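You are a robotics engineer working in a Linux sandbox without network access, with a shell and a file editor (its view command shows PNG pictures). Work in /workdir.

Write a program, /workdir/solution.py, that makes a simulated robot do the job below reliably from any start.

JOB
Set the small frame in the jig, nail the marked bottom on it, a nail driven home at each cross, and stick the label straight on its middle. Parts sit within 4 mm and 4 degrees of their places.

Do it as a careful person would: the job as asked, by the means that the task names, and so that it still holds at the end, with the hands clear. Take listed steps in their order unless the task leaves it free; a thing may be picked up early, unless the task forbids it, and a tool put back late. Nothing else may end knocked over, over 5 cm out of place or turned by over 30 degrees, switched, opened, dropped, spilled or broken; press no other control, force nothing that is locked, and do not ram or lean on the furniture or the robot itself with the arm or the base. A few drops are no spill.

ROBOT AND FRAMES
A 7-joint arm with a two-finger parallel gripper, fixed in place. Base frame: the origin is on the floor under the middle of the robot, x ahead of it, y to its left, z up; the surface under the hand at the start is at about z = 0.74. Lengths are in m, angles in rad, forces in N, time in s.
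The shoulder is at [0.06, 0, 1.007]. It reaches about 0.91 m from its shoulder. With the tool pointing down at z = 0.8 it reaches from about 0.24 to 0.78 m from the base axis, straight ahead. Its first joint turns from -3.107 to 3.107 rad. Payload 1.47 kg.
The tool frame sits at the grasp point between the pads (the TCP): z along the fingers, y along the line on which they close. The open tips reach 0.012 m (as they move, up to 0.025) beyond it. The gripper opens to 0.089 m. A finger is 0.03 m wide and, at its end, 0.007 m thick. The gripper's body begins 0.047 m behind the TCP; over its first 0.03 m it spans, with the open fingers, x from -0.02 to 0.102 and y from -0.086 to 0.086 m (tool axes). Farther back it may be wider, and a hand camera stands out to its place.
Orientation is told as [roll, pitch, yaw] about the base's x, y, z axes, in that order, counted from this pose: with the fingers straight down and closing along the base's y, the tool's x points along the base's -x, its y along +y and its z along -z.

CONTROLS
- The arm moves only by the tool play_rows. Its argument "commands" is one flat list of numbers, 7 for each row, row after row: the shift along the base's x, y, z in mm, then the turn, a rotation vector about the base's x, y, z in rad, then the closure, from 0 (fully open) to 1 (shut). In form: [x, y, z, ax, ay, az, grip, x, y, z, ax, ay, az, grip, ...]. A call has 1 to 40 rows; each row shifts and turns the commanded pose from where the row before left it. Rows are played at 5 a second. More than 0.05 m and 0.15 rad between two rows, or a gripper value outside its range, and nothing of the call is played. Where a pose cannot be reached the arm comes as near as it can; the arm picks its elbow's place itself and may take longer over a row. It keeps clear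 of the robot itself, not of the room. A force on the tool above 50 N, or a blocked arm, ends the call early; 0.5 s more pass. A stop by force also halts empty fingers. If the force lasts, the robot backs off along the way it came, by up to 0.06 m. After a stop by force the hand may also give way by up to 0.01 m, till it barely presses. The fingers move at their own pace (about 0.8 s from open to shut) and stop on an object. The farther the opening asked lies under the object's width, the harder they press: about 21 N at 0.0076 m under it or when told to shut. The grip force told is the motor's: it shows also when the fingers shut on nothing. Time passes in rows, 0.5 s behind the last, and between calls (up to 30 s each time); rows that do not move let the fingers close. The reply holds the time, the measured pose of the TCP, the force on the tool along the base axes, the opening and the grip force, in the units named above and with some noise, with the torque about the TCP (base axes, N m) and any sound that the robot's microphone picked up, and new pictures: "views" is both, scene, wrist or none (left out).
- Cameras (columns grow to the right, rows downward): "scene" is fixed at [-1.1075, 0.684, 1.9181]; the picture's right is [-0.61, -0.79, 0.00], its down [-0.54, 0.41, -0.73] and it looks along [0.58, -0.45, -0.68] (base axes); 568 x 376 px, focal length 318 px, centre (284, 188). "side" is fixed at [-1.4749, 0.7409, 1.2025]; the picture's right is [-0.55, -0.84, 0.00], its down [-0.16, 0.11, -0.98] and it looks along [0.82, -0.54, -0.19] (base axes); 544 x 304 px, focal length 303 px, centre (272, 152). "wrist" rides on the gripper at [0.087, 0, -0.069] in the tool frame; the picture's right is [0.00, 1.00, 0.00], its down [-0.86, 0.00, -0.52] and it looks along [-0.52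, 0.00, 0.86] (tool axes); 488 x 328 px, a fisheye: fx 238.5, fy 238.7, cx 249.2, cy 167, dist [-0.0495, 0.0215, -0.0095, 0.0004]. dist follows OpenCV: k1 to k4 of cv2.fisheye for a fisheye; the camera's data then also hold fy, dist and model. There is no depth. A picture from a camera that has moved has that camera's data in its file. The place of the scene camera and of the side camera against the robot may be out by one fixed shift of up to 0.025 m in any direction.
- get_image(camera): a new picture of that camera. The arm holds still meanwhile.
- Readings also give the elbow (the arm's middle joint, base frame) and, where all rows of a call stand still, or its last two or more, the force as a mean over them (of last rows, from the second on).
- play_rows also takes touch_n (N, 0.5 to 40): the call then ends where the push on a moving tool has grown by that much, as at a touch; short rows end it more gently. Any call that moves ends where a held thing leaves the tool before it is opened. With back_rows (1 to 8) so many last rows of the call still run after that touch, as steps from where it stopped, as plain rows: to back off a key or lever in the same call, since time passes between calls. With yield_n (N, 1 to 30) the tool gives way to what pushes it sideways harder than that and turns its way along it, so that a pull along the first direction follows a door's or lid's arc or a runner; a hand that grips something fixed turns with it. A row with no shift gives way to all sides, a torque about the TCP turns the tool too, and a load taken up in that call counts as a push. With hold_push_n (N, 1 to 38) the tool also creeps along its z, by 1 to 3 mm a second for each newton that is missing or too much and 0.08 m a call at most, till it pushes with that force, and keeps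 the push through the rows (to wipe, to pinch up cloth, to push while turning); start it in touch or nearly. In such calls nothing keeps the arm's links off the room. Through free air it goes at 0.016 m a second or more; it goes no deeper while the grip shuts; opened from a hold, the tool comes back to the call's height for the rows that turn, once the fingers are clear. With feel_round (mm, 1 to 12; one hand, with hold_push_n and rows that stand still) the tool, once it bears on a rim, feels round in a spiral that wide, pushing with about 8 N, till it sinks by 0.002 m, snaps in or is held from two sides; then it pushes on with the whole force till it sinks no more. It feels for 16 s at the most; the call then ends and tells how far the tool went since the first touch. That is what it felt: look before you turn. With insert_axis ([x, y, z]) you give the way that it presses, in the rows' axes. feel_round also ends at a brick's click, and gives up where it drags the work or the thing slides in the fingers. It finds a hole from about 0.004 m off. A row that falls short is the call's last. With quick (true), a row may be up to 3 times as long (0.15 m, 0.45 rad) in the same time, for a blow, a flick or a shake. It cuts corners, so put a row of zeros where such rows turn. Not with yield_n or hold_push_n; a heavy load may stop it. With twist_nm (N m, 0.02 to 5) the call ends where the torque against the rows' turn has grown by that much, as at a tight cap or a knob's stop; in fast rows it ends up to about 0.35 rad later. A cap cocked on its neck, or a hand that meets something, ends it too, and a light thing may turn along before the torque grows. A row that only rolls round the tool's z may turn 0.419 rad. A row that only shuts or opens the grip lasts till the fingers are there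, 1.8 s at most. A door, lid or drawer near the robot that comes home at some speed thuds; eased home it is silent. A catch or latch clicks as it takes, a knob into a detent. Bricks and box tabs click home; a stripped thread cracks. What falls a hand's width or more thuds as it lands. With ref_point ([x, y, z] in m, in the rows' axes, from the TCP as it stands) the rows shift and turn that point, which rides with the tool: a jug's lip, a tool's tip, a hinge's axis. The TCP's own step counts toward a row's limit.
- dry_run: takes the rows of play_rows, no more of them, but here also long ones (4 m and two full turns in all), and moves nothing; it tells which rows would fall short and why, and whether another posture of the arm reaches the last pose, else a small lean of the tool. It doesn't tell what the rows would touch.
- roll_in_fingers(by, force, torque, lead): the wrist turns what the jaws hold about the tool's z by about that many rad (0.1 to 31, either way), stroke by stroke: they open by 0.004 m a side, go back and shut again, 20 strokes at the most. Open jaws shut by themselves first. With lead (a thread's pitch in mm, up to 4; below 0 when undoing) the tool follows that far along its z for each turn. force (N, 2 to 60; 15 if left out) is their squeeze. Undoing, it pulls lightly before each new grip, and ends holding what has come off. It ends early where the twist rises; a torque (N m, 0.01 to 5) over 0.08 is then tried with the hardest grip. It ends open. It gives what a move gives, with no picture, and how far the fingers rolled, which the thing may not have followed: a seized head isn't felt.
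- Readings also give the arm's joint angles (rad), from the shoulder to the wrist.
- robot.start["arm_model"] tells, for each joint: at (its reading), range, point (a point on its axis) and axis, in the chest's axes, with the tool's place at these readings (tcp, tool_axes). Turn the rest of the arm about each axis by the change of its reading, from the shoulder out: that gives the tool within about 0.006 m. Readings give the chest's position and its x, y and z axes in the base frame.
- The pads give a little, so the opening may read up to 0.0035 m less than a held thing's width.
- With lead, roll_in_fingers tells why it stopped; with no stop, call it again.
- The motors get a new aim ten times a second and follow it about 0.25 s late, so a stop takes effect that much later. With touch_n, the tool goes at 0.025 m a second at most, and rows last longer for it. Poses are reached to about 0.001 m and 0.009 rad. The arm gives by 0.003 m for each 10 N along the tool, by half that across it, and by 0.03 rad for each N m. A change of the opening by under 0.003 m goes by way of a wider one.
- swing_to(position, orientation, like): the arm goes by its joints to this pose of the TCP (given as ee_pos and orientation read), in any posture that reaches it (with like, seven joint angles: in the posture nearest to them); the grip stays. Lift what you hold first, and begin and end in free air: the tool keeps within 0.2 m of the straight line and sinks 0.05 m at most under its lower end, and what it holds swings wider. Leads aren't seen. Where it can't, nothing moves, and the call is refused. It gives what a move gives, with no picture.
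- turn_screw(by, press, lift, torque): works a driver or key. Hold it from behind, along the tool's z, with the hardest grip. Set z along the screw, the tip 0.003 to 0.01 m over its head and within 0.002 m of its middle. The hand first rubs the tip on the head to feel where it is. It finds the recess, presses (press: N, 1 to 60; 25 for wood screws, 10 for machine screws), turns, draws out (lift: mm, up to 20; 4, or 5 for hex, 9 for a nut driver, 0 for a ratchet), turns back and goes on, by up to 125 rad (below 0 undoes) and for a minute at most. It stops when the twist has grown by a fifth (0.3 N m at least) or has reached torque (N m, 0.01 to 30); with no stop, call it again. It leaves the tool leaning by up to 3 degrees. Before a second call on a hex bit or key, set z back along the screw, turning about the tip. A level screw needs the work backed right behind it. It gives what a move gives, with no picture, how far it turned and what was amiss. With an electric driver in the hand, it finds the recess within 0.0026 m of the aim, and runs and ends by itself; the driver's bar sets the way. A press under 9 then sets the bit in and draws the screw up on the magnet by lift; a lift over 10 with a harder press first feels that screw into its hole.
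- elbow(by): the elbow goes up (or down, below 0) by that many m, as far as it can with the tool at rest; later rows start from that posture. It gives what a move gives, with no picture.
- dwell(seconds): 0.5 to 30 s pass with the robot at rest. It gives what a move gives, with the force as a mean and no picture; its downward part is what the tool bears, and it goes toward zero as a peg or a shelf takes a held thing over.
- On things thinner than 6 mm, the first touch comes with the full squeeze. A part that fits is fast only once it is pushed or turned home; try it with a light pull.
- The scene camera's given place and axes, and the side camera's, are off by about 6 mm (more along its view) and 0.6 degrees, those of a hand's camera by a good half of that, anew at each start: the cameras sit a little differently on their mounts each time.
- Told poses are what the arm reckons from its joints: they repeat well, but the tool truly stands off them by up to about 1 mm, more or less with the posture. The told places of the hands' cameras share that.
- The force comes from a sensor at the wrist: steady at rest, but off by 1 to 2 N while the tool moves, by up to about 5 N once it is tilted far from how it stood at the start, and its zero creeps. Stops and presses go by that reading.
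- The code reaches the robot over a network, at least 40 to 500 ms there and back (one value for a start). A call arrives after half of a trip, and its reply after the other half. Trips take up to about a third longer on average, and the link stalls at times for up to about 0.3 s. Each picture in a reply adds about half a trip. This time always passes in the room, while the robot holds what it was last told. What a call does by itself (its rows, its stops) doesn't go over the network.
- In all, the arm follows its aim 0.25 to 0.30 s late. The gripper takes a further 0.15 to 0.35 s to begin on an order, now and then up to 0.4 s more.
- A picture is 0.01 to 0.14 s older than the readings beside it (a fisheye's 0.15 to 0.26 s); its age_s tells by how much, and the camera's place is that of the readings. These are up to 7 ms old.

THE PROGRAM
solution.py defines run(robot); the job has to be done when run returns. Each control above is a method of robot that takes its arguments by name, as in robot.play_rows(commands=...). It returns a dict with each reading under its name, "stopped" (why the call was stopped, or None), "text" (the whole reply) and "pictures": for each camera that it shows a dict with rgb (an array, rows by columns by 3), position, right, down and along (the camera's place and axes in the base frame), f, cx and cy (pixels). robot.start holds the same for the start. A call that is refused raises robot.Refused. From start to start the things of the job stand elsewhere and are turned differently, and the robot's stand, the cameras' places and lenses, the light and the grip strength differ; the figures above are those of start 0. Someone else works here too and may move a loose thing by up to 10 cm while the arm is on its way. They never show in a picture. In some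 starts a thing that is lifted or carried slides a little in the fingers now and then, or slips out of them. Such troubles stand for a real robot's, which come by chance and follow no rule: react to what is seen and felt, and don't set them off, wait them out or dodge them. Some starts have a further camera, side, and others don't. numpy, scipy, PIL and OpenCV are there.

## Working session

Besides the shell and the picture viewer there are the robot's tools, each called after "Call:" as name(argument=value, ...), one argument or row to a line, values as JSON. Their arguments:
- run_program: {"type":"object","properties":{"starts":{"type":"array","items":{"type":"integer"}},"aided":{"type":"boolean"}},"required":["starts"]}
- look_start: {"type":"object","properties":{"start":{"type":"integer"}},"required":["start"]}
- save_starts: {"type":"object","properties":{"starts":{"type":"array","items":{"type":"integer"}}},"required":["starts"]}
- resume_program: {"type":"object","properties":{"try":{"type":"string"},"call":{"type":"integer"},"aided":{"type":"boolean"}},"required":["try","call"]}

Start 0 reads:
time_s: 0.0
ee_pos: [0.4076, 0.2186, 1.0464]
orientation: [0.0, 0.0, 0.0]
force: [0.0, 0.0, 0.0]
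moment: [0.0, 0.0, 0.0]
gripper_width: 0.0888
finger_force: 0.0
joint angles: [0.949, -0.248, -0.344, 2.054, -0.086, 1.321, -2.505]
elbow: [0.061, -0.03, 1.303]
chest position: [0.0, -0.0, 1.0069]
chest axes: [[1.0, 0.0, 0.0], [0.0, 1.0, 0.0], [0.0, 0.0, 1.0]]
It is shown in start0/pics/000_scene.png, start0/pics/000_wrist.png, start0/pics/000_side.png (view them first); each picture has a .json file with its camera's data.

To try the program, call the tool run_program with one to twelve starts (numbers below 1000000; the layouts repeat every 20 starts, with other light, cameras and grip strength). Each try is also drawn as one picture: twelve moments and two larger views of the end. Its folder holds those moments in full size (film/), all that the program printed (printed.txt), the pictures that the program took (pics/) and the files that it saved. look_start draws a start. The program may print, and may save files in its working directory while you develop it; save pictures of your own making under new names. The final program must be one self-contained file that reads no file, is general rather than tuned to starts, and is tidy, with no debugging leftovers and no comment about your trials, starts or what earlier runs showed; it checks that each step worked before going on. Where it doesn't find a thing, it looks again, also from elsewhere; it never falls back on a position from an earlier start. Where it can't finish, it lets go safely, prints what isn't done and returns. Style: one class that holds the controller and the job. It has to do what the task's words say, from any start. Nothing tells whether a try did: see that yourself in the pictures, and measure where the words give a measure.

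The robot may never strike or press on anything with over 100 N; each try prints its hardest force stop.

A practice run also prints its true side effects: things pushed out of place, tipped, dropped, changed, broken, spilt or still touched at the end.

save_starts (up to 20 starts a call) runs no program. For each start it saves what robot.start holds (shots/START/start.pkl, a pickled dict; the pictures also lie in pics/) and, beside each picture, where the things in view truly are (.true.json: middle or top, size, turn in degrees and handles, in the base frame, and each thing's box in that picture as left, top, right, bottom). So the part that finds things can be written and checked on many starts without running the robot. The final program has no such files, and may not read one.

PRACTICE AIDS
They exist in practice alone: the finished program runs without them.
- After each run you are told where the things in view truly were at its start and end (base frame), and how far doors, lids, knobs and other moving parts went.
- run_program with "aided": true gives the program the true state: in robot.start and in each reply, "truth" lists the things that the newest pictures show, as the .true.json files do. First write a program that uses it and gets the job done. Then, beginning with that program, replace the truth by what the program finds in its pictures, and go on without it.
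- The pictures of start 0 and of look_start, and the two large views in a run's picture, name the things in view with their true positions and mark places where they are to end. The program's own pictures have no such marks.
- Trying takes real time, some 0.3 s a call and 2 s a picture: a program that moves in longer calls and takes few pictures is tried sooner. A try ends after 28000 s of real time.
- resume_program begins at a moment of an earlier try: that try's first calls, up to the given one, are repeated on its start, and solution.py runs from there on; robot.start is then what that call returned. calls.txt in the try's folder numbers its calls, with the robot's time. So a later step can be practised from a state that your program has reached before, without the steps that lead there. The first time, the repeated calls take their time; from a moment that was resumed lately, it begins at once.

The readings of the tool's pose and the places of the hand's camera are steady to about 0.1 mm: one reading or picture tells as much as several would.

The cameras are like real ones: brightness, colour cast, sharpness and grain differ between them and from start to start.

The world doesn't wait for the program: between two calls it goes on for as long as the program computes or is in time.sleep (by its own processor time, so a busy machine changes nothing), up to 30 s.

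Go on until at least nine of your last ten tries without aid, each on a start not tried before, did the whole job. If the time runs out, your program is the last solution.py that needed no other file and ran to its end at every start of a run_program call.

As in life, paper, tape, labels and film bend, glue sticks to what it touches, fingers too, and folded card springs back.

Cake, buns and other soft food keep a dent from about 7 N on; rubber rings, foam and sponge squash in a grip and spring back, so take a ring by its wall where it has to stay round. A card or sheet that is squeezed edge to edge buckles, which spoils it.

```bash
cd /workdir; ls -laR . | head -50; cat start0/pics/*.json; nproc; free -g; python3 -c "import cv2, scipy, numpy; print(cv2.__version__, scipy.__version__, numpy.__version__)"
```

```text
.:
total 16
drwxr-xr-x  4 agent agent 4096 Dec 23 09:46 .
drwxr-xr-x 22 root  root  4096 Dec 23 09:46 ..
drwxr-xr-x  2 agent agent 4096 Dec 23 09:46 pics
drwxr-xr-x  3 agent agent 4096 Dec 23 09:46 start0

./pics:
total 8
drwxr-xr-x 2 agent agent 4096 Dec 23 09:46 .
drwxr-xr-x 4 agent agent 4096 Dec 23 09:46 ..

./start0:
total 12
drwxr-xr-x 3 agent agent 4096 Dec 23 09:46 .
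drwxr-xr-x 4 agent agent 4096 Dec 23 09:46 ..
drwxr-xr-x 2 agent agent 4096 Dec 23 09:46 pics

./start0/pics:
total 876
drwxr-xr-x 2 agent agent   4096 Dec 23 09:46 .
drwxr-xr-x 3 agent agent   4096 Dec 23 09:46 ..
-rw-r--r-- 1 agent agent    199 Jan  1  1970 000_scene.json
-rw-r--r-- 1 agent agent 393820 Jan  1  1970 000_scene.png
-rw-r--r-- 1 agent agent    198 Jan  1  1970 000_side.json
-rw-r--r-- 1 agent agent 254876 Jan  1  1970 000_side.png
-rw-r--r-- 1 agent agent    271 Jan  1  1970 000_wrist.json
-rw-r--r-- 1 agent agent 220087 Jan  1  1970 000_wrist.png
{"position": [-1.1075, 0.684, 1.9181], "right": [-0.6111, -0.7916, 0.0], "down": [-0.5368, 0.4144, -0.7349], "along": [0.5818, -0.4491, -0.6782], "f": 317.9, "cx": 284.0, "cy": 188.0, "age_s": 0.038}{"position": [-1.4749, 0.7409, 1.2025], "right": [-0.5495, -0.8355, 0.0], "down": [-0.1623, 0.1067, -0.981], "along": [0.8196, -0.5391, -0.1942], "f": 302.7, "cx": 272.0, "cy": 152.0, "age_s": 0.03}{"position": [0.3207, 0.2188, 1.1151], "right": [0.0008, 1.0, 0.0016], "down": [0.8571, -0.0015, 0.5153], "along": [0.5153, 0.001, -0.8571], "f": 238.5, "cx": 249.2, "cy": 167.0, "fy": 238.7, "dist": [-0.0495, 0.0215, -0.0095, 0.0004], "model": "fisheye", "age_s": 0.217}2
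               total        used        free      shared  buff/cache   available
Mem:               3           0           3           0           0           3
Swap:              0           0           0
4.12.0 1.16.1 2.3.5
```

View /workdir/start0/pics/000_scene.png

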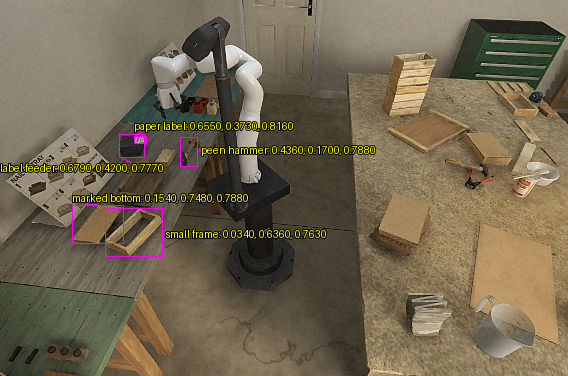

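View /workdir/start0/pics/000_wrist.png

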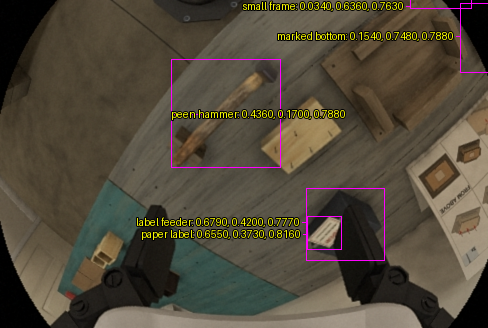

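View /workdir/start0/pics/000_side.png

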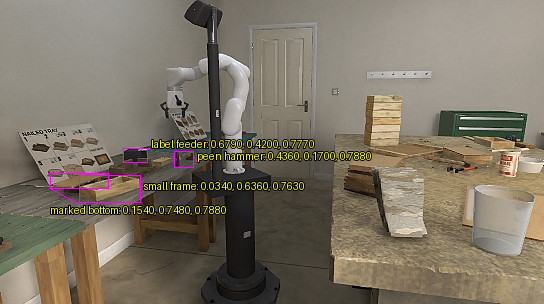

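Call:
save_starts(
  starts=[0,1,2,3,4,5,6,7,8,9,10,11,12,13,14,15,16,17,18,19],
)

```text
shots/0: start.pkl, pics/000_scene.true.json, pics/000_wrist.true.json, pics/000_side.true.json
shots/1: start.pkl, pics/000_scene.true.json, pics/000_wrist.true.json, pics/000_side.true.json
shots/2: start.pkl, pics/000_scene.true.json, pics/000_wrist.true.json, pics/000_side.true.json
shots/3: start.pkl, pics/000_scene.true.json, pics/000_wrist.true.json, pics/000_side.true.json
shots/4: start.pkl, pics/000_scene.true.json, pics/000_wrist.true.json, pics/000_side.true.json
shots/5: start.pkl, pics/000_scene.true.json, pics/000_wrist.true.json, pics/000_side.true.json
shots/6: start.pkl, pics/000_scene.true.json, pics/000_wrist.true.json, pics/000_side.true.json
shots/7: start.pkl, pics/000_scene.true.json, pics/000_wrist.true.json, pics/000_side.true.json
shots/8: start.pkl, pics/000_scene.true.json, pics/000_wrist.true.json, pics/000_side.true.json
shots/9: start.pkl, pics/000_scene.true.json, pics/000_wrist.true.json, pics/000_side.true.json
shots/10: start.pkl, pics/000_scene.true.json, pics/000_wrist.true.json, pics/000_side.true.json
shots/11: start.pkl, pics/000_scene.true.json, pics/000_wrist.true.json, pics/000_side.true.json
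shots/12: start.pkl, pics/000_scene.true.json, pics/000_wrist.true.json, pics/000_side.true.json
shots/13: start.pkl, pics/000_scene.true.json, pics/000_wrist.true.json, pics/000_side.true.json
shots/14: start.pkl, pics/000_scene.true.json, pics/000_wrist.true.json, pics/000_side.true.json
shots/15: start.pkl, pics/000_scene.true.json, pics/000_wrist.true.json, pics/000_side.true.json
shots/16: start.pkl, pics/000_scene.true.json, pics/000_wrist.true.json, pics/000_side.true.json
shots/17: start.pkl, pics/000_scene.true.json, pics/000_wrist.true.json, pics/000_side.true.json
shots/18: start.pkl, pics/000_scene.true.json, pics/000_wrist.true.json, pics/000_side.true.json
shots/19: start.pkl, pics/000_scene.true.json, pics/000_wrist.true.json, pics/000_side.true.json
```

```bash
cd /workdir; ls -R shots/0; for f in shots/0/pics/*.true.json; do echo $f; cat $f; echo; done; python3 -c "
import pickle
s=pickle.load(open('shots/0/start.pkl','rb'))
for k,v in s.items():
    if k=='pictures':
        for c,p in v.items(): print(c,{a:(b if a!='rgb' else b.shape) for a,b in p.items()})
    else: print(k,v)
"
```

```text
shots/0:
pics
start.pkl

shots/0/pics:
000_scene.json
000_scene.png
000_scene.true.json
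000_side.json
000_side.png
000_side.true.json
000_wrist.json
000_wrist.png
000_wrist.true.json
shots/0/pics/000_scene.true.json
{"time_s": 0.0, "things": [{"name": "small frame", "centre": [0.034, 0.636, 0.763], "size": [0.211, 0.122, 0.046], "yaw": -62.0, "tilt": 0, "foot_top_z": [0.74, 0.786], "box": [105, 208, 162, 256]}, {"name": "marked bottom", "centre": [0.154, 0.748, 0.788], "size": [0.21, 0.121, 0.006], "yaw": -45.0, "tilt": 0, "foot_top_z": [0.785, 0.791], "box": [72, 205, 123, 243]}, {"name": "paper label", "centre": [0.655, 0.373, 0.816], "size": [0.07, 0.06, 0.0], "yaw": -27.0, "tilt": 0, "foot_top_z": [0.815, 0.816], "box": [134, 136, 146, 143]}, {"name": "peen hammer", "centre": [0.436, 0.17, 0.788], "size": [0.219, 0.023, 0.095], "yaw": -45.0, "tilt": 0, "foot_top_z": [0.74, 0.836], "box": [180, 137, 197, 166]}, {"name": "label feeder", "centre": [0.679, 0.42, 0.777], "size": [0.12, 0.118, 0.075], "yaw": -27.0, "tilt": 0, "foot_top_z": [0.74, 0.815], "box": [119, 134, 144, 157]}]}
shots/0/pics/000_side.true.json
{"time_s": 0.0, "things": [{"name": "small frame", "centre": [0.034, 0.636, 0.763], "size": [0.211, 0.122, 0.046], "yaw": -62.0, "tilt": 0, "foot_top_z": [0.74, 0.786], "box": [79, 175, 140, 202]}, {"name": "marked bottom", "centre": [0.154, 0.748, 0.788], "size": [0.21, 0.121, 0.006], "yaw": -45.0, "tilt": 0, "foot_top_z": [0.785, 0.791], "box": [50, 173, 108, 188]}, {"name": "paper label", "centre": [0.655, 0.373, 0.816], "size": [0.07, 0.06, 0.0], "yaw": -27.0, "tilt": 0, "foot_top_z": [0.815, 0.816]}, {"name": "peen hammer", "centre": [0.436, 0.17, 0.788], "size": [0.219, 0.023, 0.095], "yaw": -45.0, "tilt": 0, "foot_top_z": [0.74, 0.836], "box": [174, 151, 193, 167]}, {"name": "label feeder", "centre": [0.679, 0.42, 0.777], "size": [0.12, 0.118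, 0.075], "yaw": -27.0, "tilt": 0, "foot_top_z": [0.74, 0.815], "box": [123, 148, 147, 162]}]}
shots/0/pics/000_wrist.true.json
{"time_s": 0.0, "things": [{"name": "small frame", "centre": [0.034, 0.636, 0.763], "size": [0.211, 0.122, 0.046], "yaw": -62.0, "tilt": 0, "foot_top_z": [0.74, 0.786], "box": [410, -54, 471, 8]}, {"name": "marked bottom", "centre": [0.154, 0.748, 0.788], "size": [0.21, 0.121, 0.006], "yaw": -45.0, "tilt": 0, "foot_top_z": [0.785, 0.791], "box": [460, 3, 494, 72]}, {"name": "paper label", "centre": [0.655, 0.373, 0.816], "size": [0.07, 0.06, 0.0], "yaw": -27.0, "tilt": 0, "foot_top_z": [0.815, 0.816], "box": [307, 216, 341, 249]}, {"name": "peen hammer", "centre": [0.436, 0.17, 0.788], "size": [0.219, 0.023, 0.095], "yaw": -45.0, "tilt": 0, "foot_top_z": [0.74, 0.836], "box": [171, 59, 280, 167]}, {"name": "label feeder", "centre": [0.679, 0.42, 0.777], "size": [0.12, 0.118, 0.075], "yaw": -27.0, "tilt": 0, "foot_top_z": [0.74, 0.815], "box": [306, 188, 384, 260]}]}
stopped None
text time_s: 0.0
ee_pos: [0.4076, 0.2186, 1.0464]
orientation: [0.0, 0.0, 0.0]
force: [0.0, 0.0, 0.0]
moment: [0.0, 0.0, 0.0]
gripper_width: 0.0888
finger_force: 0.0
joint angles: [0.949, -0.248, -0.344, 2.054, -0.086, 1.321, -2.505]
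elbow: [0.061, -0.03, 1.303]
chest position: [0.0, -0.0, 1.0069]
chest axes: [[1.0, 0.0, 0.0], [0.0, 1.0, 0.0], [0.0, 0.0, 1.0]]
time_s 0.0
ee_pos [0.4076, 0.2186, 1.0464]
orientation [0.0, 0.0, 0.0]
force [0.0, 0.0, 0.0]
moment [0.0, 0.0, 0.0]
gripper_width 0.0888
finger_force 0.0
joint angles [0.949, -0.248, -0.344, 2.054, -0.086, 1.321, -2.505]
elbow [0.061, -0.03, 1.303]
chest position [0.0, -0.0, 1.0069]
chest axes [[1.0, 0.0, 0.0], [0.0, 1.0, 0.0], [0.0, 0.0, 1.0]]
scene {'position': array([-1.1075,  0.684 ,  1.9181]), 'right': array([-0.6111, -0.7916,  0.    ]), 'down': array([-0.5368,  0.4144, -0.7349]), 'along': array([ 0.5818, -0.4491, -0.6782]), 'f': 317.9, 'cx': 284.0, 'cy': 188.0, 'age_s': 0.038, 'rgb': (376, 568, 3)}
wrist {'position': array([0.3207, 0.2188, 1.1151]), 'right': array([8.0e-04, 1.0e+00, 1.6e-03]), 'down': array([ 0.8571, -0.0015,  0.5153]), 'along': array([ 0.5153,  0.001 , -0.8571]), 'f': 238.5, 'cx': 249.2, 'cy': 167.0, 'fy': 238.7, 'dist': array([-0.0495,  0.0215, -0.0095,  0.0004]), 'model': 'fisheye', 'age_s': 0.217, 'rgb': (328, 488, 3)}
side {'position': array([-1.4749,  0.7409,  1.2025]), 'right': array([-0.5495, -0.8355,  0.    ]), 'down': array([-0.1623,  0.1067, -0.981 ]), 'along': array([ 0.8196, -0.5391, -0.1942]), 'f': 302.7, 'cx': 272.0, 'cy': 152.0, 'age_s': 0.03, 'rgb': (304, 544, 3)}
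arm_model {'at': [0.94876, -0.24731, -0.34313, 2.05495, -0.08517, 1.32209, -2.50507], 'range': [[-3.05433, 3.05433], [-2.02458, 2.05949], [-3.05433, 3.05433], [-0.05236, 3.15905], [-3.05433, 3.05433], [-1.65806, 3.10669], [-3.05433, 3.05433]], 'point': [[0.06, 0.0, 0.0], [0.06, 0.0, 0.0], [0.0182, -0.0583, 0.2841], [0.0605, -0.0296, 0.2962], [0.3467, 0.1736, 0.2863], [0.3467, 0.1736, 0.2863], [0.4077, 0.2187, 0.1892]], 'axis': [[0.0, 0.0, 1.0], [-0.8127, 0.5827, 0.0], [-0.1426, -0.1989, 0.9696], [-0.5752, 0.8139, 0.0824], [0.7793, 0.5758, -0.2473], [-0.5943, 0.8043, -0.0001], [-0.0009, -0.0008, -1.0]], 'slides': [False, False, False, False, False, False, False], 'tcp': [0.4076, 0.2186, 0.0394], 'tool_axes': [[-1.0, 0.0001, 0.0009], [0.0001, 1.0, -0.0008], [-0.0009, -0.0008, -1.0]]}
```

```bash
cd /workdir; python3 -c "
import pickle,json,os
for i in range(20):
    s=pickle.load(open(f'shots/{i}/start.pkl','rb'))
    print(i,s['ee_pos'],s['orientation'],s['joint angles'],s['chest position'],s['chest axes'][0],list(s['pictures']), s['pictures']['wrist']['rgb'].shape)
    seen={}
    for c in ['scene','side','wrist']:
        f=f'shots/{i}/pics/000_{c}.true.json'
        if os.path.exists(f):
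            for t in json.load(open(f))['things']:
                seen[t['name']]=t
    for n,t in seen.items(): print('    ',n,t['centre'],t['size'],t['yaw'],t['tilt'],t['foot_top_z'],{k:v for k,v in t.items() if k not in ('name','centre','size','yaw','tilt','foot_top_z','box')})
"
python3 -c "
from PIL import Image
import pickle,numpy as np
for c in ['scene','wrist']:
  for part in range(2):
    ims=[pickle.load(open(f'/workdir/shots/{i}/start.pkl','rb'))['pictures'][c]['rgb'] for i in range(part*10,part*10+10)]
    h=max(a.shape[0] for a in ims);w=max(a.shape[1] for a in ims)
    M=np.zeros((h*4,w*3,3),np.uint8)
    for k,a in enumerate(ims): M[k//3*h:k//3*h+a.shape[0],k%3*w:k%3*w+a.shape[1]]=a
    Image.fromarray(M).save(f'/tmp/m_{c}{part}.png')
"
```

```text
0 [0.4076, 0.2186, 1.0464] [0.0, 0.0, 0.0] [0.949, -0.248, -0.344, 2.054, -0.086, 1.321, -2.505] [0.0, -0.0, 1.0069] [1.0, 0.0, 0.0] ['scene', 'wrist', 'side'] (328, 488, 3)
     small frame [0.034, 0.636, 0.763] [0.211, 0.122, 0.046] -62.0 0 [0.74, 0.786] {}
     marked bottom [0.154, 0.748, 0.788] [0.21, 0.121, 0.006] -45.0 0 [0.785, 0.791] {}
     paper label [0.655, 0.373, 0.816] [0.07, 0.06, 0.0] -27.0 0 [0.815, 0.816] {}
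     peen hammer [0.436, 0.17, 0.788] [0.219, 0.023, 0.095] -45.0 0 [0.74, 0.836] {}
     label feeder [0.679, 0.42, 0.777] [0.12, 0.118, 0.075] -27.0 0 [0.74, 0.815] {}
1 [0.3983, 0.2352, 1.0629] [0.0, 0.0, 0.0] [0.808, -0.232, -0.176, 2.005, -0.042, 1.365, -2.498] [0.0, -0.0, 1.0069] [1.0, 0.0, 0.0] ['scene', 'wrist', 'side'] (328, 488, 3)
     small frame [0.13, 0.555, 0.763] [0.211, 0.122, 0.046] 138.0 0 [0.74, 0.786] {}
     marked bottom [0.26, 0.713, 0.788] [0.21, 0.121, 0.006] -45.0 0 [0.785, 0.791] {}
     paper label [0.773, 0.341, 0.816] [0.07, 0.06, 0.0] -23.0 0 [0.815, 0.816] {}
     peen hammer [0.542, 0.134, 0.788] [0.219, 0.023, 0.095] -45.0 0 [0.74, 0.836] {}
2 [0.2722, 0.4249, 1.015] [0.0, -0.002, 0.002] [1.07, -0.009, 0.037, 1.913, 0.0, 1.237, -2.035] [-0.0, 0.0, 1.0069] [1.0, 0.0, 0.0] ['scene', 'wrist', 'side'] (328, 488, 3)
     small frame [0.076, 0.488, 0.763] [0.211, 0.122, 0.046] 152.0 0 [0.74, 0.786] {}
     marked bottom [0.19, 0.642, 0.788] [0.21, 0.121, 0.006] -45.0 0 [0.785, 0.791] {}
     paper label [0.666, 0.262, 0.816] [0.07, 0.06, 0.0] -32.0 0 [0.815, 0.816] {}
     leaflet [0.528, 0.607, 0.873] [0.42, 0.193, 0.265] -52.0 0 [0.74, 1.005] {}
     peen hammer [0.471, 0.063, 0.788] [0.219, 0.023, 0.095] -45.0 0 [0.74, 0.836] {}
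3 [0.101, 0.3801, 1.0129] [0.0, 0.0, 0.0] [1.45, -0.319, 0.01, 2.234, 0.003, 1.227, -1.682] [-0.0002, 0.0001, 1.007] [1.0, 0.0, 0.0] ['scene', 'wrist', 'side'] (328, 488, 3)
     small frame [0.139, 0.549, 0.763] [0.211, 0.122, 0.046] 133.0 0 [0.74, 0.786] {}
     marked bottom [0.26, 0.642, 0.788] [0.21, 0.121, 0.006] -45.0 0 [0.785, 0.791] {}
     paper label [0.736, 0.224, 0.816] [0.07, 0.06, 0.0] -37.0 0 [0.815, 0.816] {}
4 [0.3914, 0.2467, 1.0771] [0.0, 0.0, 0.0] [0.768, -0.223, -0.112, 1.96, -0.026, 1.405, -2.478] [-0.0001, 0.0001, 1.007] [1.0, 0.0, 0.0] ['scene', 'wrist', 'side'] (328, 488, 3)
     small frame [0.164, 0.59, 0.763] [0.211, 0.122, 0.046] -37.0 0 [0.74, 0.786] {}
     marked bottom [0.296, 0.677, 0.788] [0.21, 0.121, 0.006] -45.0 0 [0.785, 0.791] {}
     paper label [0.731, 0.302, 0.816] [0.07, 0.06, 0.0] -61.0 0 [0.815, 0.816] {}
     peen hammer [0.577, 0.099, 0.788] [0.219, 0.023, 0.095] -45.0 0 [0.74, 0.836] {}
5 [0.4485, 0.0748, 1.0923] [-0.001, 0.0, 0.0] [1.517, -0.625, -0.951, 1.939, -0.497, 1.595, -2.489] [0.0, 0.0, 1.007] [1.0, 0.0, 0.0] ['scene', 'wrist', 'side'] (328, 488, 3)
     small frame [0.042, 0.583, 0.763] [0.211, 0.122, 0.046] 126.0 0 [0.74, 0.786] {}
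     marked bottom [0.19, 0.713, 0.788] [0.21, 0.121, 0.006] -45.0 0 [0.785, 0.791] {}
     paper label [0.673, 0.287, 0.816] [0.07, 0.06, 0.0] -31.0 0 [0.815, 0.816] {}
     peen hammer [0.471, 0.134, 0.788] [0.219, 0.023, 0.095] -45.0 0 [0.74, 0.836] {}
6 [0.4602, 0.0472, 1.0234] [0.0, 0.0, 0.0] [0.867, -0.328, -0.656, 2.138, -0.208, 1.274, -2.843] [0.0, -0.0001, 1.007] [1.0, 0.0, 0.0] ['scene', 'wrist', 'side'] (328, 488, 3)
     small frame [0.12, 0.494, 0.763] [0.211, 0.122, 0.046] -46.0 0 [0.74, 0.786] {}
     marked bottom [0.225, 0.607, 0.788] [0.21, 0.121, 0.006] -45.0 0 [0.785, 0.791] {}
     paper label [0.693, 0.254, 0.816] [0.07, 0.06, 0.0] -40.0 0 [0.815, 0.816] {}
     peen hammer [0.506, 0.028, 0.788] [0.219, 0.023, 0.095] -45.0 0 [0.74, 0.836] {}
     label feeder [0.727, 0.294, 0.777] [0.12, 0.118, 0.075] -40.0 0 [0.74, 0.815] {}
7 [0.1882, 0.3839, 1.0757] [0.001, -0.002, 0.002] [1.251, -0.253, -0.002, 1.993, 0.0, 1.4, -1.894] [-0.0001, -0.0, 1.0069] [1.0, 0.0, 0.0] ['scene', 'wrist', 'side'] (328, 488, 3)
     small frame [0.088, 0.655, 0.763] [0.211, 0.122, 0.046] 138.0 0 [0.74, 0.786] {}
     marked bottom [0.26, 0.713, 0.788] [0.21, 0.121, 0.006] -45.0 0 [0.785, 0.791] {}
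     paper label [0.698, 0.315, 0.816] [0.07, 0.06, 0.0] -78.0 0 [0.815, 0.816] {}
8 [0.4004, -0.2158, 1.0961] [0.0, 0.0, 0.002] [-0.703, -0.253, 0.117, 1.934, 0.03, 1.459, 2.548] [-0.0001, 0.0001, 1.0071] [1.0, 0.0004, 0.0] ['scene', 'wrist', 'side'] (328, 488, 3)
     small frame [0.408, 0.472, 0.763] [0.211, 0.122, 0.046] -72.0 0 [0.74, 0.786] {}
     marked bottom [0.588, 0.42, 0.788] [0.21, 0.121, 0.006] -90.0 0 [0.785, 0.791] {}
     paper label [0.6, -0.155, 0.816] [0.07, 0.06, 0.0] -101.0 0 [0.815, 0.816] {}
     peen hammer [0.378, -0.188, 0.788] [0.219, 0.023, 0.095] -90.0 0 [0.74, 0.836] {}
     label feeder [0.652, -0.165, 0.777] [0.12, 0.118, 0.075] -101.0 0 [0.74, 0.815] {}
9 [0.5338, 0.0059, 1.0286] [0.0, 0.0, 0.002] [-1.792, -0.822, 1.311, 1.822, 0.787, 1.585, 2.559] [-0.0, 0.0, 1.0069] [1.0, 0.0004, 0.0] ['scene', 'wrist', 'side'] (328, 488, 3)
     small frame [0.357, 0.413, 0.763] [0.211, 0.122, 0.046] 80.0 0 [0.74, 0.786] {}
     marked bottom [0.538, 0.37, 0.788] [0.21, 0.121, 0.006] -90.0 0 [0.785, 0.791] {}
     paper label [0.542, -0.237, 0.816] [0.07, 0.06, 0.0] -76.0 0 [0.815, 0.816] {}
     leaflet [0.753, 0.108, 0.873] [0.42, 0.193, 0.265] -95.0 0 [0.74, 1.005] {}
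     label feeder [0.593, -0.224, 0.777] [0.12, 0.118, 0.075] -76.0 0 [0.74, 0.815] {}
     peen hammer [0.328, -0.238, 0.788] [0.219, 0.023, 0.095] -90.0 0 [0.74, 0.836] {}
10 [0.2425, 0.438, 1.0225] [-0.002, 0.0, -0.002] [1.147, -0.012, 0.03, 1.894, 0.0, 1.26, -1.963] [-0.0001, 0.0001, 1.0071] [1.0, 0.0, 0.0] ['scene', 'wrist', 'side'] (328, 488, 3)
     small frame [0.067, 0.519, 0.763] [0.211, 0.122, 0.046] -46.0 0 [0.74, 0.786] {}
     marked bottom [0.19, 0.642, 0.788] [0.21, 0.121, 0.006] -45.0 0 [0.785, 0.791] {}
     paper label [0.668, 0.294, 0.816] [0.07, 0.06, 0.0] -50.0 0 [0.815, 0.816] {}
     leaflet [0.563, 0.608, 0.873] [0.42, 0.193, 0.265] -46.0 0 [0.74, 1.005] {}
     peen hammer [0.471, 0.063, 0.788] [0.219, 0.023, 0.095] -45.0 0 [0.74, 0.836] {}
11 [0.4114, -0.2113, 1.0352] [0.003, 0.0, -0.004] [-0.702, -0.234, 0.141, 2.089, 0.037, 1.286, 2.571] [0.0, -0.0001, 1.007] [1.0, 0.0, 0.0] ['scene', 'wrist', 'side'] (328, 488, 3)
     small frame [0.352, 0.428, 0.763] [0.211, 0.122, 0.046] 68.0 0 [0.74, 0.786] {}
     marked bottom [0.538, 0.42, 0.788] [0.21, 0.121, 0.006] -90.0 0 [0.785, 0.791] {}
     paper label [0.599, -0.175, 0.816] [0.07, 0.06, 0.0] -117.0 0 [0.815, 0.816] {}
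     peen hammer [0.328, -0.188, 0.788] [0.219, 0.023, 0.095] -90.0 0 [0.74, 0.836] {}
     label feeder [0.646, -0.199, 0.777] [0.12, 0.118, 0.075] -117.0 0 [0.74, 0.815] {}
12 [0.0956, 0.4759, 1.0693] [0.0, 0.0, 0.0] [1.491, -0.007, 0.005, 1.756, 0.0, 1.393, -1.646] [-0.0001, -0.0003, 1.0072] [1.0, 0.0, 0.0] ['scene', 'wrist', 'side'] (328, 488, 3)
     small frame [0.187, 0.601, 0.763] [0.211, 0.122, 0.046] 165.0 0 [0.74, 0.786] {}
     marked bottom [0.296, 0.748, 0.788] [0.21, 0.121, 0.006] -45.0 0 [0.785, 0.791] {}
     paper label [0.751, 0.422, 0.816] [0.07, 0.06, 0.0] -72.0 0 [0.815, 0.816] {}
13 [0.0453, 0.4618, 1.0285] [0.0, 0.0, 0.0] [1.599, -0.056, 0.003, 1.927, 0.0, 1.271, -1.539] [-0.0002, 0.0, 1.0071] [1.0, 0.0, 0.0] ['scene', 'wrist', 'side'] (328, 488, 3)
     small frame [0.034, 0.695, 0.763] [0.211, 0.122, 0.046] 149.0 0 [0.74, 0.786] {}
     marked bottom [0.225, 0.748, 0.788] [0.21, 0.121, 0.006] -45.0 0 [0.785, 0.791] {}
     paper label [0.673, 0.339, 0.816] [0.07, 0.06, 0.0] -54.0 0 [0.815, 0.816] {}
14 [0.4324, 0.0044, 1.0505] [0.0, -0.002, 0.0] [1.361, -0.81, -0.937, 2.119, -0.623, 1.576, -2.539] [0.0, -0.0, 1.0072] [1.0, 0.0, 0.0] ['scene', 'wrist', 'side'] (328, 488, 3)
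     small frame [0.127, 0.574, 0.763] [0.211, 0.122, 0.046] -37.0 0 [0.74, 0.786] {}
     marked bottom [0.296, 0.677, 0.788] [0.21, 0.121, 0.006] -45.0 0 [0.785, 0.791] {}
     paper label [0.791, 0.317, 0.816] [0.07, 0.06, 0.0] -55.0 0 [0.815, 0.816] {}
     peen hammer [0.577, 0.099, 0.788] [0.219, 0.023, 0.095] -45.0 0 [0.74, 0.836] {}
15 [0.4712, -0.1297, 1.0272] [-0.005, 0.002, 0.002] [-0.885, -0.188, 0.536, 2.04, 0.094, 1.265, 2.756] [-0.0001, -0.0, 1.007] [1.0, 0.0004, 0.0] ['scene', 'wrist', 'side'] (328, 488, 3)
     small frame [0.437, 0.548, 0.763] [0.211, 0.122, 0.046] -110.0 0 [0.74, 0.786] {}
     marked bottom [0.638, 0.47, 0.788] [0.21, 0.121, 0.006] -90.0 0 [0.785, 0.791] {}
     paper label [0.646, -0.115, 0.816] [0.07, 0.06, 0.0] -103.0 0 [0.815, 0.816] {}
     peen hammer [0.428, -0.138, 0.788] [0.219, 0.023, 0.095] -90.0 0 [0.74, 0.836] {}
     label feeder [0.698, -0.127, 0.777] [0.12, 0.118, 0.075] -103.0 0 [0.74, 0.815] {}
16 [0.4027, 0.0893, 1.0944] [0.0, 0.0, 0.0] [1.358, -0.663, -0.759, 2.056, -0.438, 1.599, -2.438] [-0.0001, 0.0001, 1.007] [1.0, 0.0, 0.0] ['scene', 'wrist', 'side'] (328, 488, 3)
     small frame [0.151, 0.592, 0.763] [0.211, 0.122, 0.046] -32.0 0 [0.74, 0.786] {}
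     marked bottom [0.26, 0.713, 0.788] [0.21, 0.121, 0.006] -45.0 0 [0.785, 0.791] {}
     paper label [0.732, 0.296, 0.816] [0.07, 0.06, 0.0] -54.0 0 [0.815, 0.816] {}
     peen hammer [0.542, 0.134, 0.788] [0.219, 0.023, 0.095] -45.0 0 [0.74, 0.836] {}
17 [0.0906, 0.4526, 1.0533] [0.0, 0.0, 0.0] [1.497, -0.089, 0.007, 1.892, 0.0, 1.339, -1.639] [-0.0003, 0.0001, 1.007] [1.0, 0.0, 0.0] ['scene', 'wrist', 'side'] (328, 488, 3)
     small frame [0.011, 0.59, 0.763] [0.211, 0.122, 0.046] 148.0 0 [0.74, 0.786] {}
     marked bottom [0.154, 0.677, 0.788] [0.21, 0.121, 0.006] -45.0 0 [0.785, 0.791] {}
     paper label [0.561, 0.296, 0.816] [0.07, 0.06, 0.0] -59.0 0 [0.815, 0.816] {}
18 [0.4476, 0.0039, 1.0536] [0.0, 0.0, 0.0] [1.398, -0.764, -0.983, 2.065, -0.614, 1.566, -2.566] [-0.0, 0.0001, 1.0072] [1.0, 0.0, 0.0] ['scene', 'wrist', 'side'] (328, 488, 3)
     small frame [0.068, 0.608, 0.763] [0.211, 0.122, 0.046] -53.0 0 [0.74, 0.786] {}
     marked bottom [0.225, 0.677, 0.788] [0.21, 0.121, 0.006] -45.0 0 [0.785, 0.791] {}
     paper label [0.688, 0.277, 0.816] [0.07, 0.06, 0.0] -30.0 0 [0.815, 0.816] {}
     peen hammer [0.506, 0.099, 0.788] [0.219, 0.023, 0.095] -45.0 0 [0.74, 0.836] {}
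19 [0.2641, 0.4341, 1.0664] [0.0, 0.0, 0.0] [1.117, 0.002, 0.014, 1.754, 0.0, 1.386, -2.011] [-0.0, 0.0001, 1.0071] [1.0, 0.0, 0.0] ['scene', 'wrist', 'side'] (328, 488, 3)
     small frame [0.026, 0.537, 0.763] [0.211, 0.122, 0.046] -51.0 0 [0.74, 0.786] {}
     marked bottom [0.154, 0.677, 0.788] [0.21, 0.121, 0.006] -45.0 0 [0.785, 0.791] {}
     paper label [0.607, 0.336, 0.816] [0.07, 0.06, 0.0] -66.0 0 [0.815, 0.816] {}
     leaflet [0.431, 0.692, 0.873] [0.42, 0.193, 0.265] -46.0 0 [0.74, 1.005] {}
     peen hammer [0.436, 0.099, 0.788] [0.219, 0.023, 0.095] -45.0 0 [0.74, 0.836] {}
```

View /tmp/m_scene0.png

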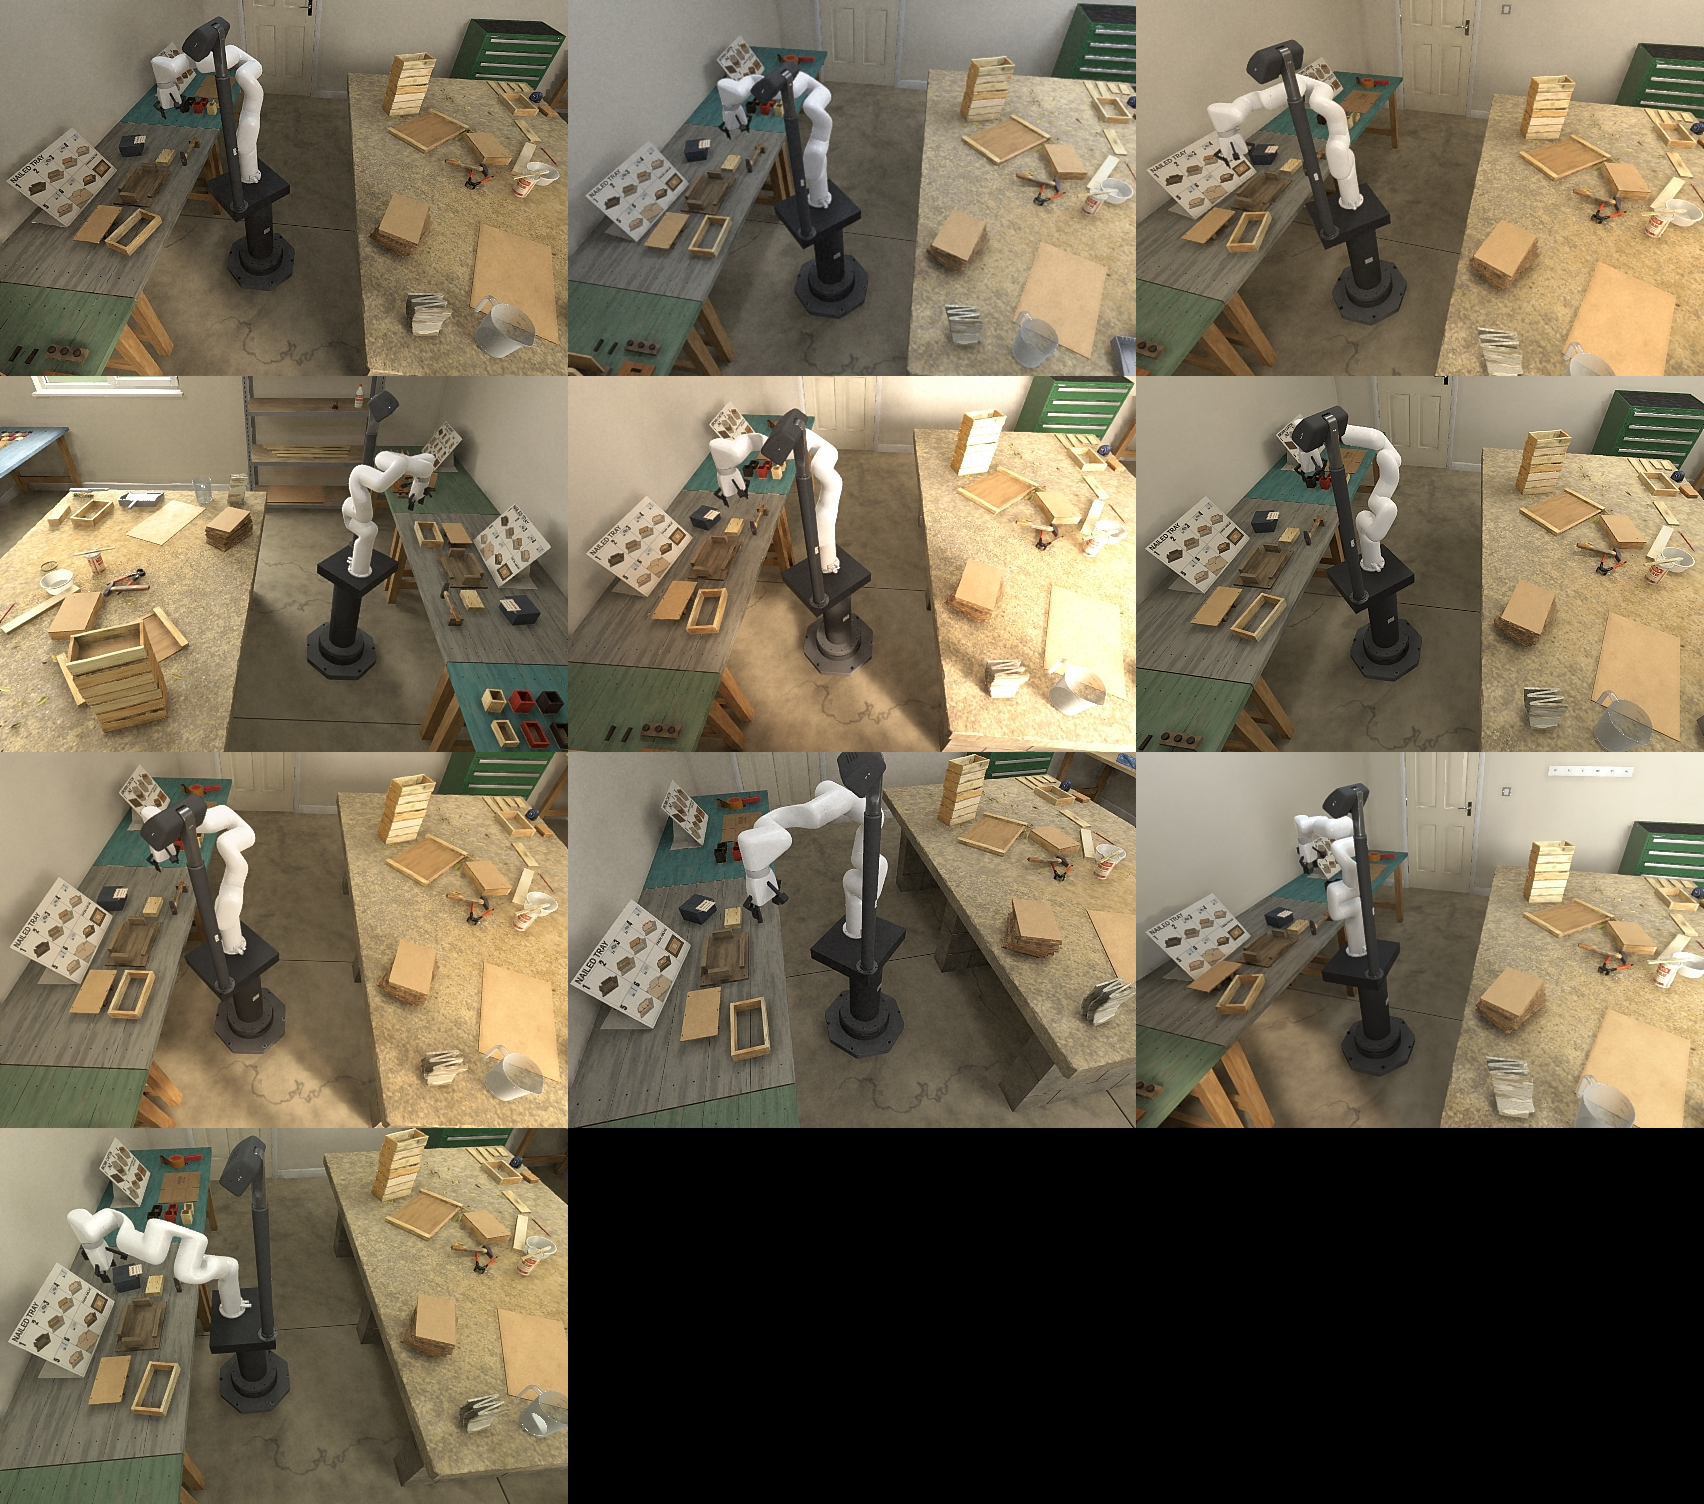

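View /tmp/m_wrist0.png

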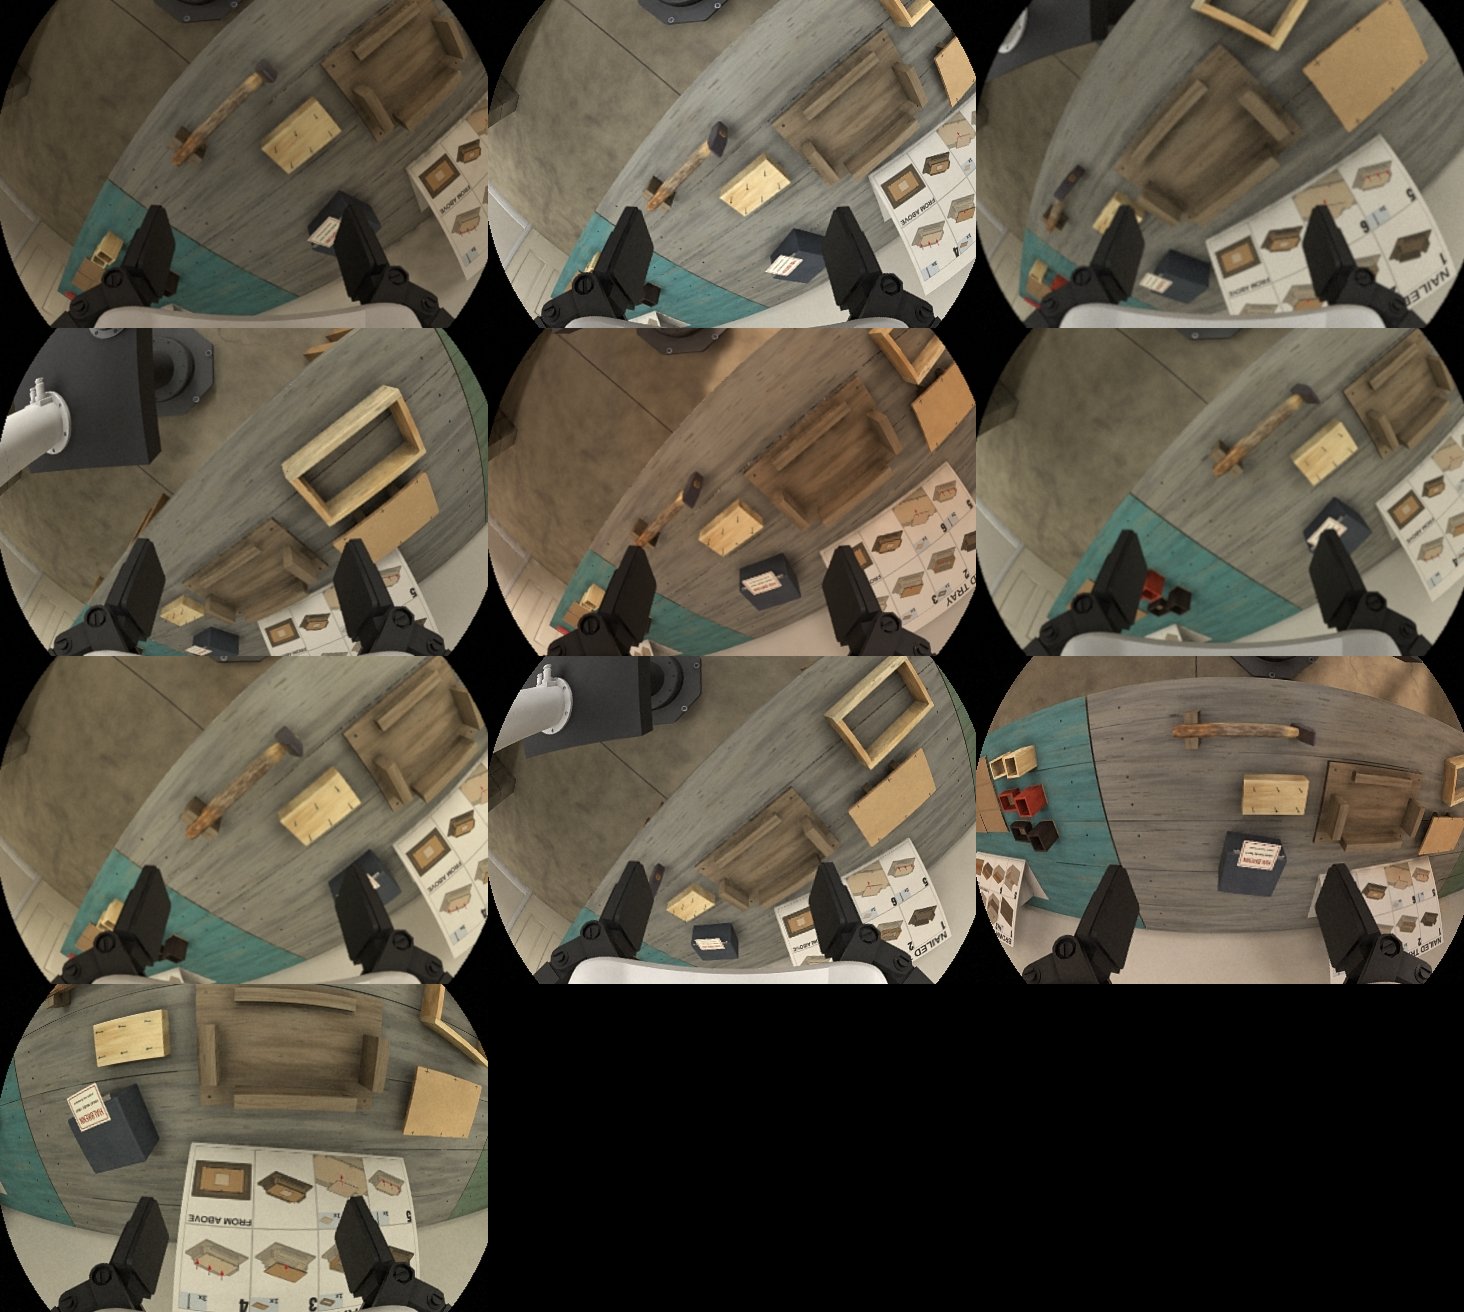

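```bash
mkdir -p /workdir/dev; cd /workdir; cat > dev/base.py <<'EOF'
import numpy as np, cv2, pickle
from scipy.spatial.transform import Rotation as Rot
R0=np.diag([-1.,1,-1])
def rz(a): return Rot.from_euler('z',a).as_matrix()
def ry(a): return Rot.from_euler('y',a).as_matrix()
def rx(a): return Rot.from_euler('x',a).as_matrix()
class B:
    def __init__(s,robot):
        s.r=robot; s.last=robot.start; s.grip=0.0
        s.p=np.array(robot.start['ee_pos']); s.R=s.Rm(robot.start); s.n=0
    def Rm(s,rep): return Rot.from_euler('xyz',rep['orientation']).as_matrix()@R0
    def rows(s,p,R,step=0.045,ang=0.14,grip=None,p0=None,Rs=None):
        p0=s.p if p0 is None else p0; Rs=s.R if Rs is None else Rs
        d=np.array(p)-p0; rv=Rot.from_matrix(R@Rs.T).as_rotvec()
        n=max(1,int(np.ceil(max(np.linalg.norm(d)/step,np.linalg.norm(rv)/ang))))
        return [[*(d/n*1000),*(rv/n),s.grip if grip is None else grip]]*n
    def play(s,rows,**k):
        rep=s.r.play_rows(commands=[float(x) for r in rows for x in r],**k); s.last=rep
        return rep
    def go(s,p,R=None,step=0.045,show=False,**k):
        R=s.R if R is None else R
        rows=s.rows(p,R,step)
        while len(rows)>40:
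            s.play(rows[:40]); rows=rows[40:]
        rep=s.play(rows,**k)
        s.p=np.array(p,float); s.R=R
        if rep['stopped']: s.p=np.array(rep['ee_pos']); s.R=s.Rm(rep)
        if show or rep['stopped']: print(rep['text'])
        return rep
    def pic(s,name,cam='wrist'):
        rep=s.r.get_image(camera=cam)
        pickle.dump(rep,open(f'{name}.pkl','wb'))
        return rep
EOF
cat dev/base.py > solution.py; cat >> solution.py <<'EOF'
def run(robot):
    b=B(robot)
    print(robot.start.get('truth'))
    # bench frame for start 0 : u along bench (-45deg), v away from robot
    a=np.radians(45); v=np.array([np.cos(a),np.sin(a),0]); u=np.array([np.sin(a),-np.cos(a),0])
    def W(uu,vv,z): return uu*u+vv*v+np.array([0,0,z])
    def look(name,target,dist,yaw,pitch):
        R=rz(yaw)@ry(pitch)@R0
        along=R@np.array([-0.52,0,0.86]); along/=np.linalg.norm(along)
        cam=target-along*dist
        p=cam-R@np.array([0.087,0,-0.069])
        b.go([b.p[0],b.p[1],max(b.p[2],0.95)])
        b.go([p[0],p[1],max(p[2],0.95)],R)
        rep=b.go(p,R)
        print(name,p,rep['ee_pos'],rep['orientation'],rep['joint angles'])
        rep=b.pic(name); print(rep['text'])
    look('hammer',W(0.188,0.428,0.78),0.22,a,0.0)
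    look('hammer2',W(0.188,0.428,0.78),0.22,a,0.54)
    look('nails',W(0.1,0.58,0.78),0.18,a,0)
    look('nails2',W(0.1,0.58,0.78),0.18,a,0.54)
    look('label',np.array([0.655,0.373,0.816]),0.18,np.radians(63),0)
    look('label2',np.array([0.655,0.373,0.816]),0.18,np.radians(63),-0.5)
    look('jig',W(-0.13,0.58,0.76),0.27,a,0.0)
    look('jig2',W(-0.13,0.58,0.76),0.27,a,0.54)
    look('leaflet',W(-0.18,0.85,0.87),0.24,a,-0.35)
    look('leaflet2',W(-0.04,0.85,0.87),0.24,a,-0.35)
    look('bottom',np.array([0.154,0.748,0.788]),0.2,a,0.0)
    look('bottom2',np.array([0.154,0.748,0.788]),0.25,a,-0.4)
    look('frame',np.array([0.034,0.636,0.78]),0.22,a,0.3)
EOF
```

```text
(no output)
```

Call:
run_program(
  starts=[0],
  aided=true,
)

```text
start 0: the program ran to its end; ended at 61 s after 52 calls; force stops 0; side effects: none; picture: runs/002_start0/film.png
truly, at the start (base frame, m): small frame middle [0.034, 0.636, 0.763], turned -62.0 degrees; marked bottom middle [0.154, 0.748, 0.788], turned -45.0 degrees; paper label middle [0.655, 0.373, 0.816], turned -27.0 degrees; peen hammer middle [0.436, 0.17, 0.788], turned -45.0 degrees; label feeder middle [0.679, 0.42, 0.777], turned -27.0 degrees
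truly, at the end (base frame, m): small frame middle [0.034, 0.636, 0.763], turned -62.0 degrees; marked bottom middle [0.154, 0.748, 0.788], turned -45.0 degrees; wire nail middle [0.465, 0.288, 0.774], turned -45.0 degrees; paper label middle [0.655, 0.373, 0.816], turned -27.0 degrees
74, 0.786]}, {'name': 'marked bottom', 'centre': [0.154, 0.748, 0.788], 'size': [0.21, 0.121, 0.006], 'yaw': -45.0, 'tilt': 0, 'foot_top_z': [0.785, 0.791]}, {'name': 'paper label', 'centre': [0.655, 0.373, 0.816], 'size': [0.07, 0.06, 0.0], 'yaw': -27.0, 'tilt': 0, 'foot_top_z': [0.815, 0.816]}, {'name': 'peen hammer', 'centre': [0.436, 0.17, 0.788], 'size': [0.219, 0.023, 0.095], 'yaw': -45.0, 'tilt': 0, 'foot_top_z': [0.74, 0.836]}, {'name': 'label feeder', 'centre': [0.679, 0.42, 0.777], 'size': [0.12, 0.118, 0.075], 'yaw': -27.0, 'tilt': 0, 'foot_top_z': [0.74, 0.815]}]
hammer [0.41660451 0.15073236 0.89926104] [0.4165, 0.151, 0.8992] [0.0, 0.005, 0.787] [1.801, -0.719, -1.271, 2.388, -0.763, 1.147, -2.929]
taken
hammer2 [0.46266148 0.19678933 0.89608665] [0.4625, 0.1972, 0.8961] [0.002, 0.539, 0.785] [2.744, -0.948, -1.789, 1.611, -0.785, 1.887, -2.84]
taken
nails [0.47649417 0.33507281 0.86503176] [0.4768, 0.3358, 0.8646] [-0.002, 0.0, 0.787] [2.735, -0.969, -1.724, 1.847, -1.012, 1.293, -2.616]
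taken
nails2 [0.50802471 0.36660335 0.85608695] [0.4914, 0.3492, 0.8558] [-0.003, 0.246, 0.784] [3.014, -1.157, -1.749, 1.442, -1.028, 1.682, -2.674]
taken
label [0.65221455 0.36753325 0.90103176] [0.6146, 0.3496, 0.9012] [0.01, -0.218, 1.051] [2.854, -1.534, -1.297, 1.433, -1.581, 1.63, -3.046]
taken
label2 [0.63404798 0.33187935 0.88768088] [0.5967, 0.3137, 0.8875] [0.038, -0.719, 1.037] [2.353, -1.67, -1.473, 1.979, -1.693, 0.984, -2.993]
taken
jig [0.28093125 0.46477901 0.92204764] [0.2444, 0.4473, 0.9215] [0.014, -0.218, 0.732] [2.95, -1.126, -1.339, 2.164, -1.285, 1.428, -1.847]
taken
jig2 [0.34514625 0.52899402 0.92608629] [0.3083, 0.5118, 0.9254] [-0.016, 0.323, 0.733] [1.262, 0.675, -0.288, 1.199, 0.248, 1.609, -2.902]
taken
leaflet [0.41599841 0.67055686 0.98535843] [0.379, 0.6532, 0.9858] [0.031, -0.567, 0.728] [1.499, 0.572, -0.445, 1.478, 0.044, 0.604, -2.724]
taken
leaflet2 [0.51499336 0.57156191 0.98535843] [0.4777, 0.5547, 0.9857] [0.031, -0.567, 0.728] [1.258, 0.426, -0.367, 1.688, 0.11, 0.494, -2.995]
taken
bottom [0.14234415 0.73634415 0.8901464 ] [0.105, 0.7194, 0.8919] [0.012, -0.22, 0.735] [1.684, 0.876, -0.241, 1.031, 0.04, 1.086, -2.349]
taken
bottom2 [0.08650598 0.68050598 0.90499838] [0.0487, 0.6639, 0.906] [0.038, -0.616, 0.722] [2.105, 0.541, -0.492, 1.733, -0.443, 0.583, -1.822]
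taken
frame [0.04079545 0.64279545 0.90186389] [0.0036, 0.6266, 0.9018] [-0.004, 0.082, 0.736] [1.785, 0.663, -0.215, 1.297, 0.202, 1.255, -2.337]
taken
```

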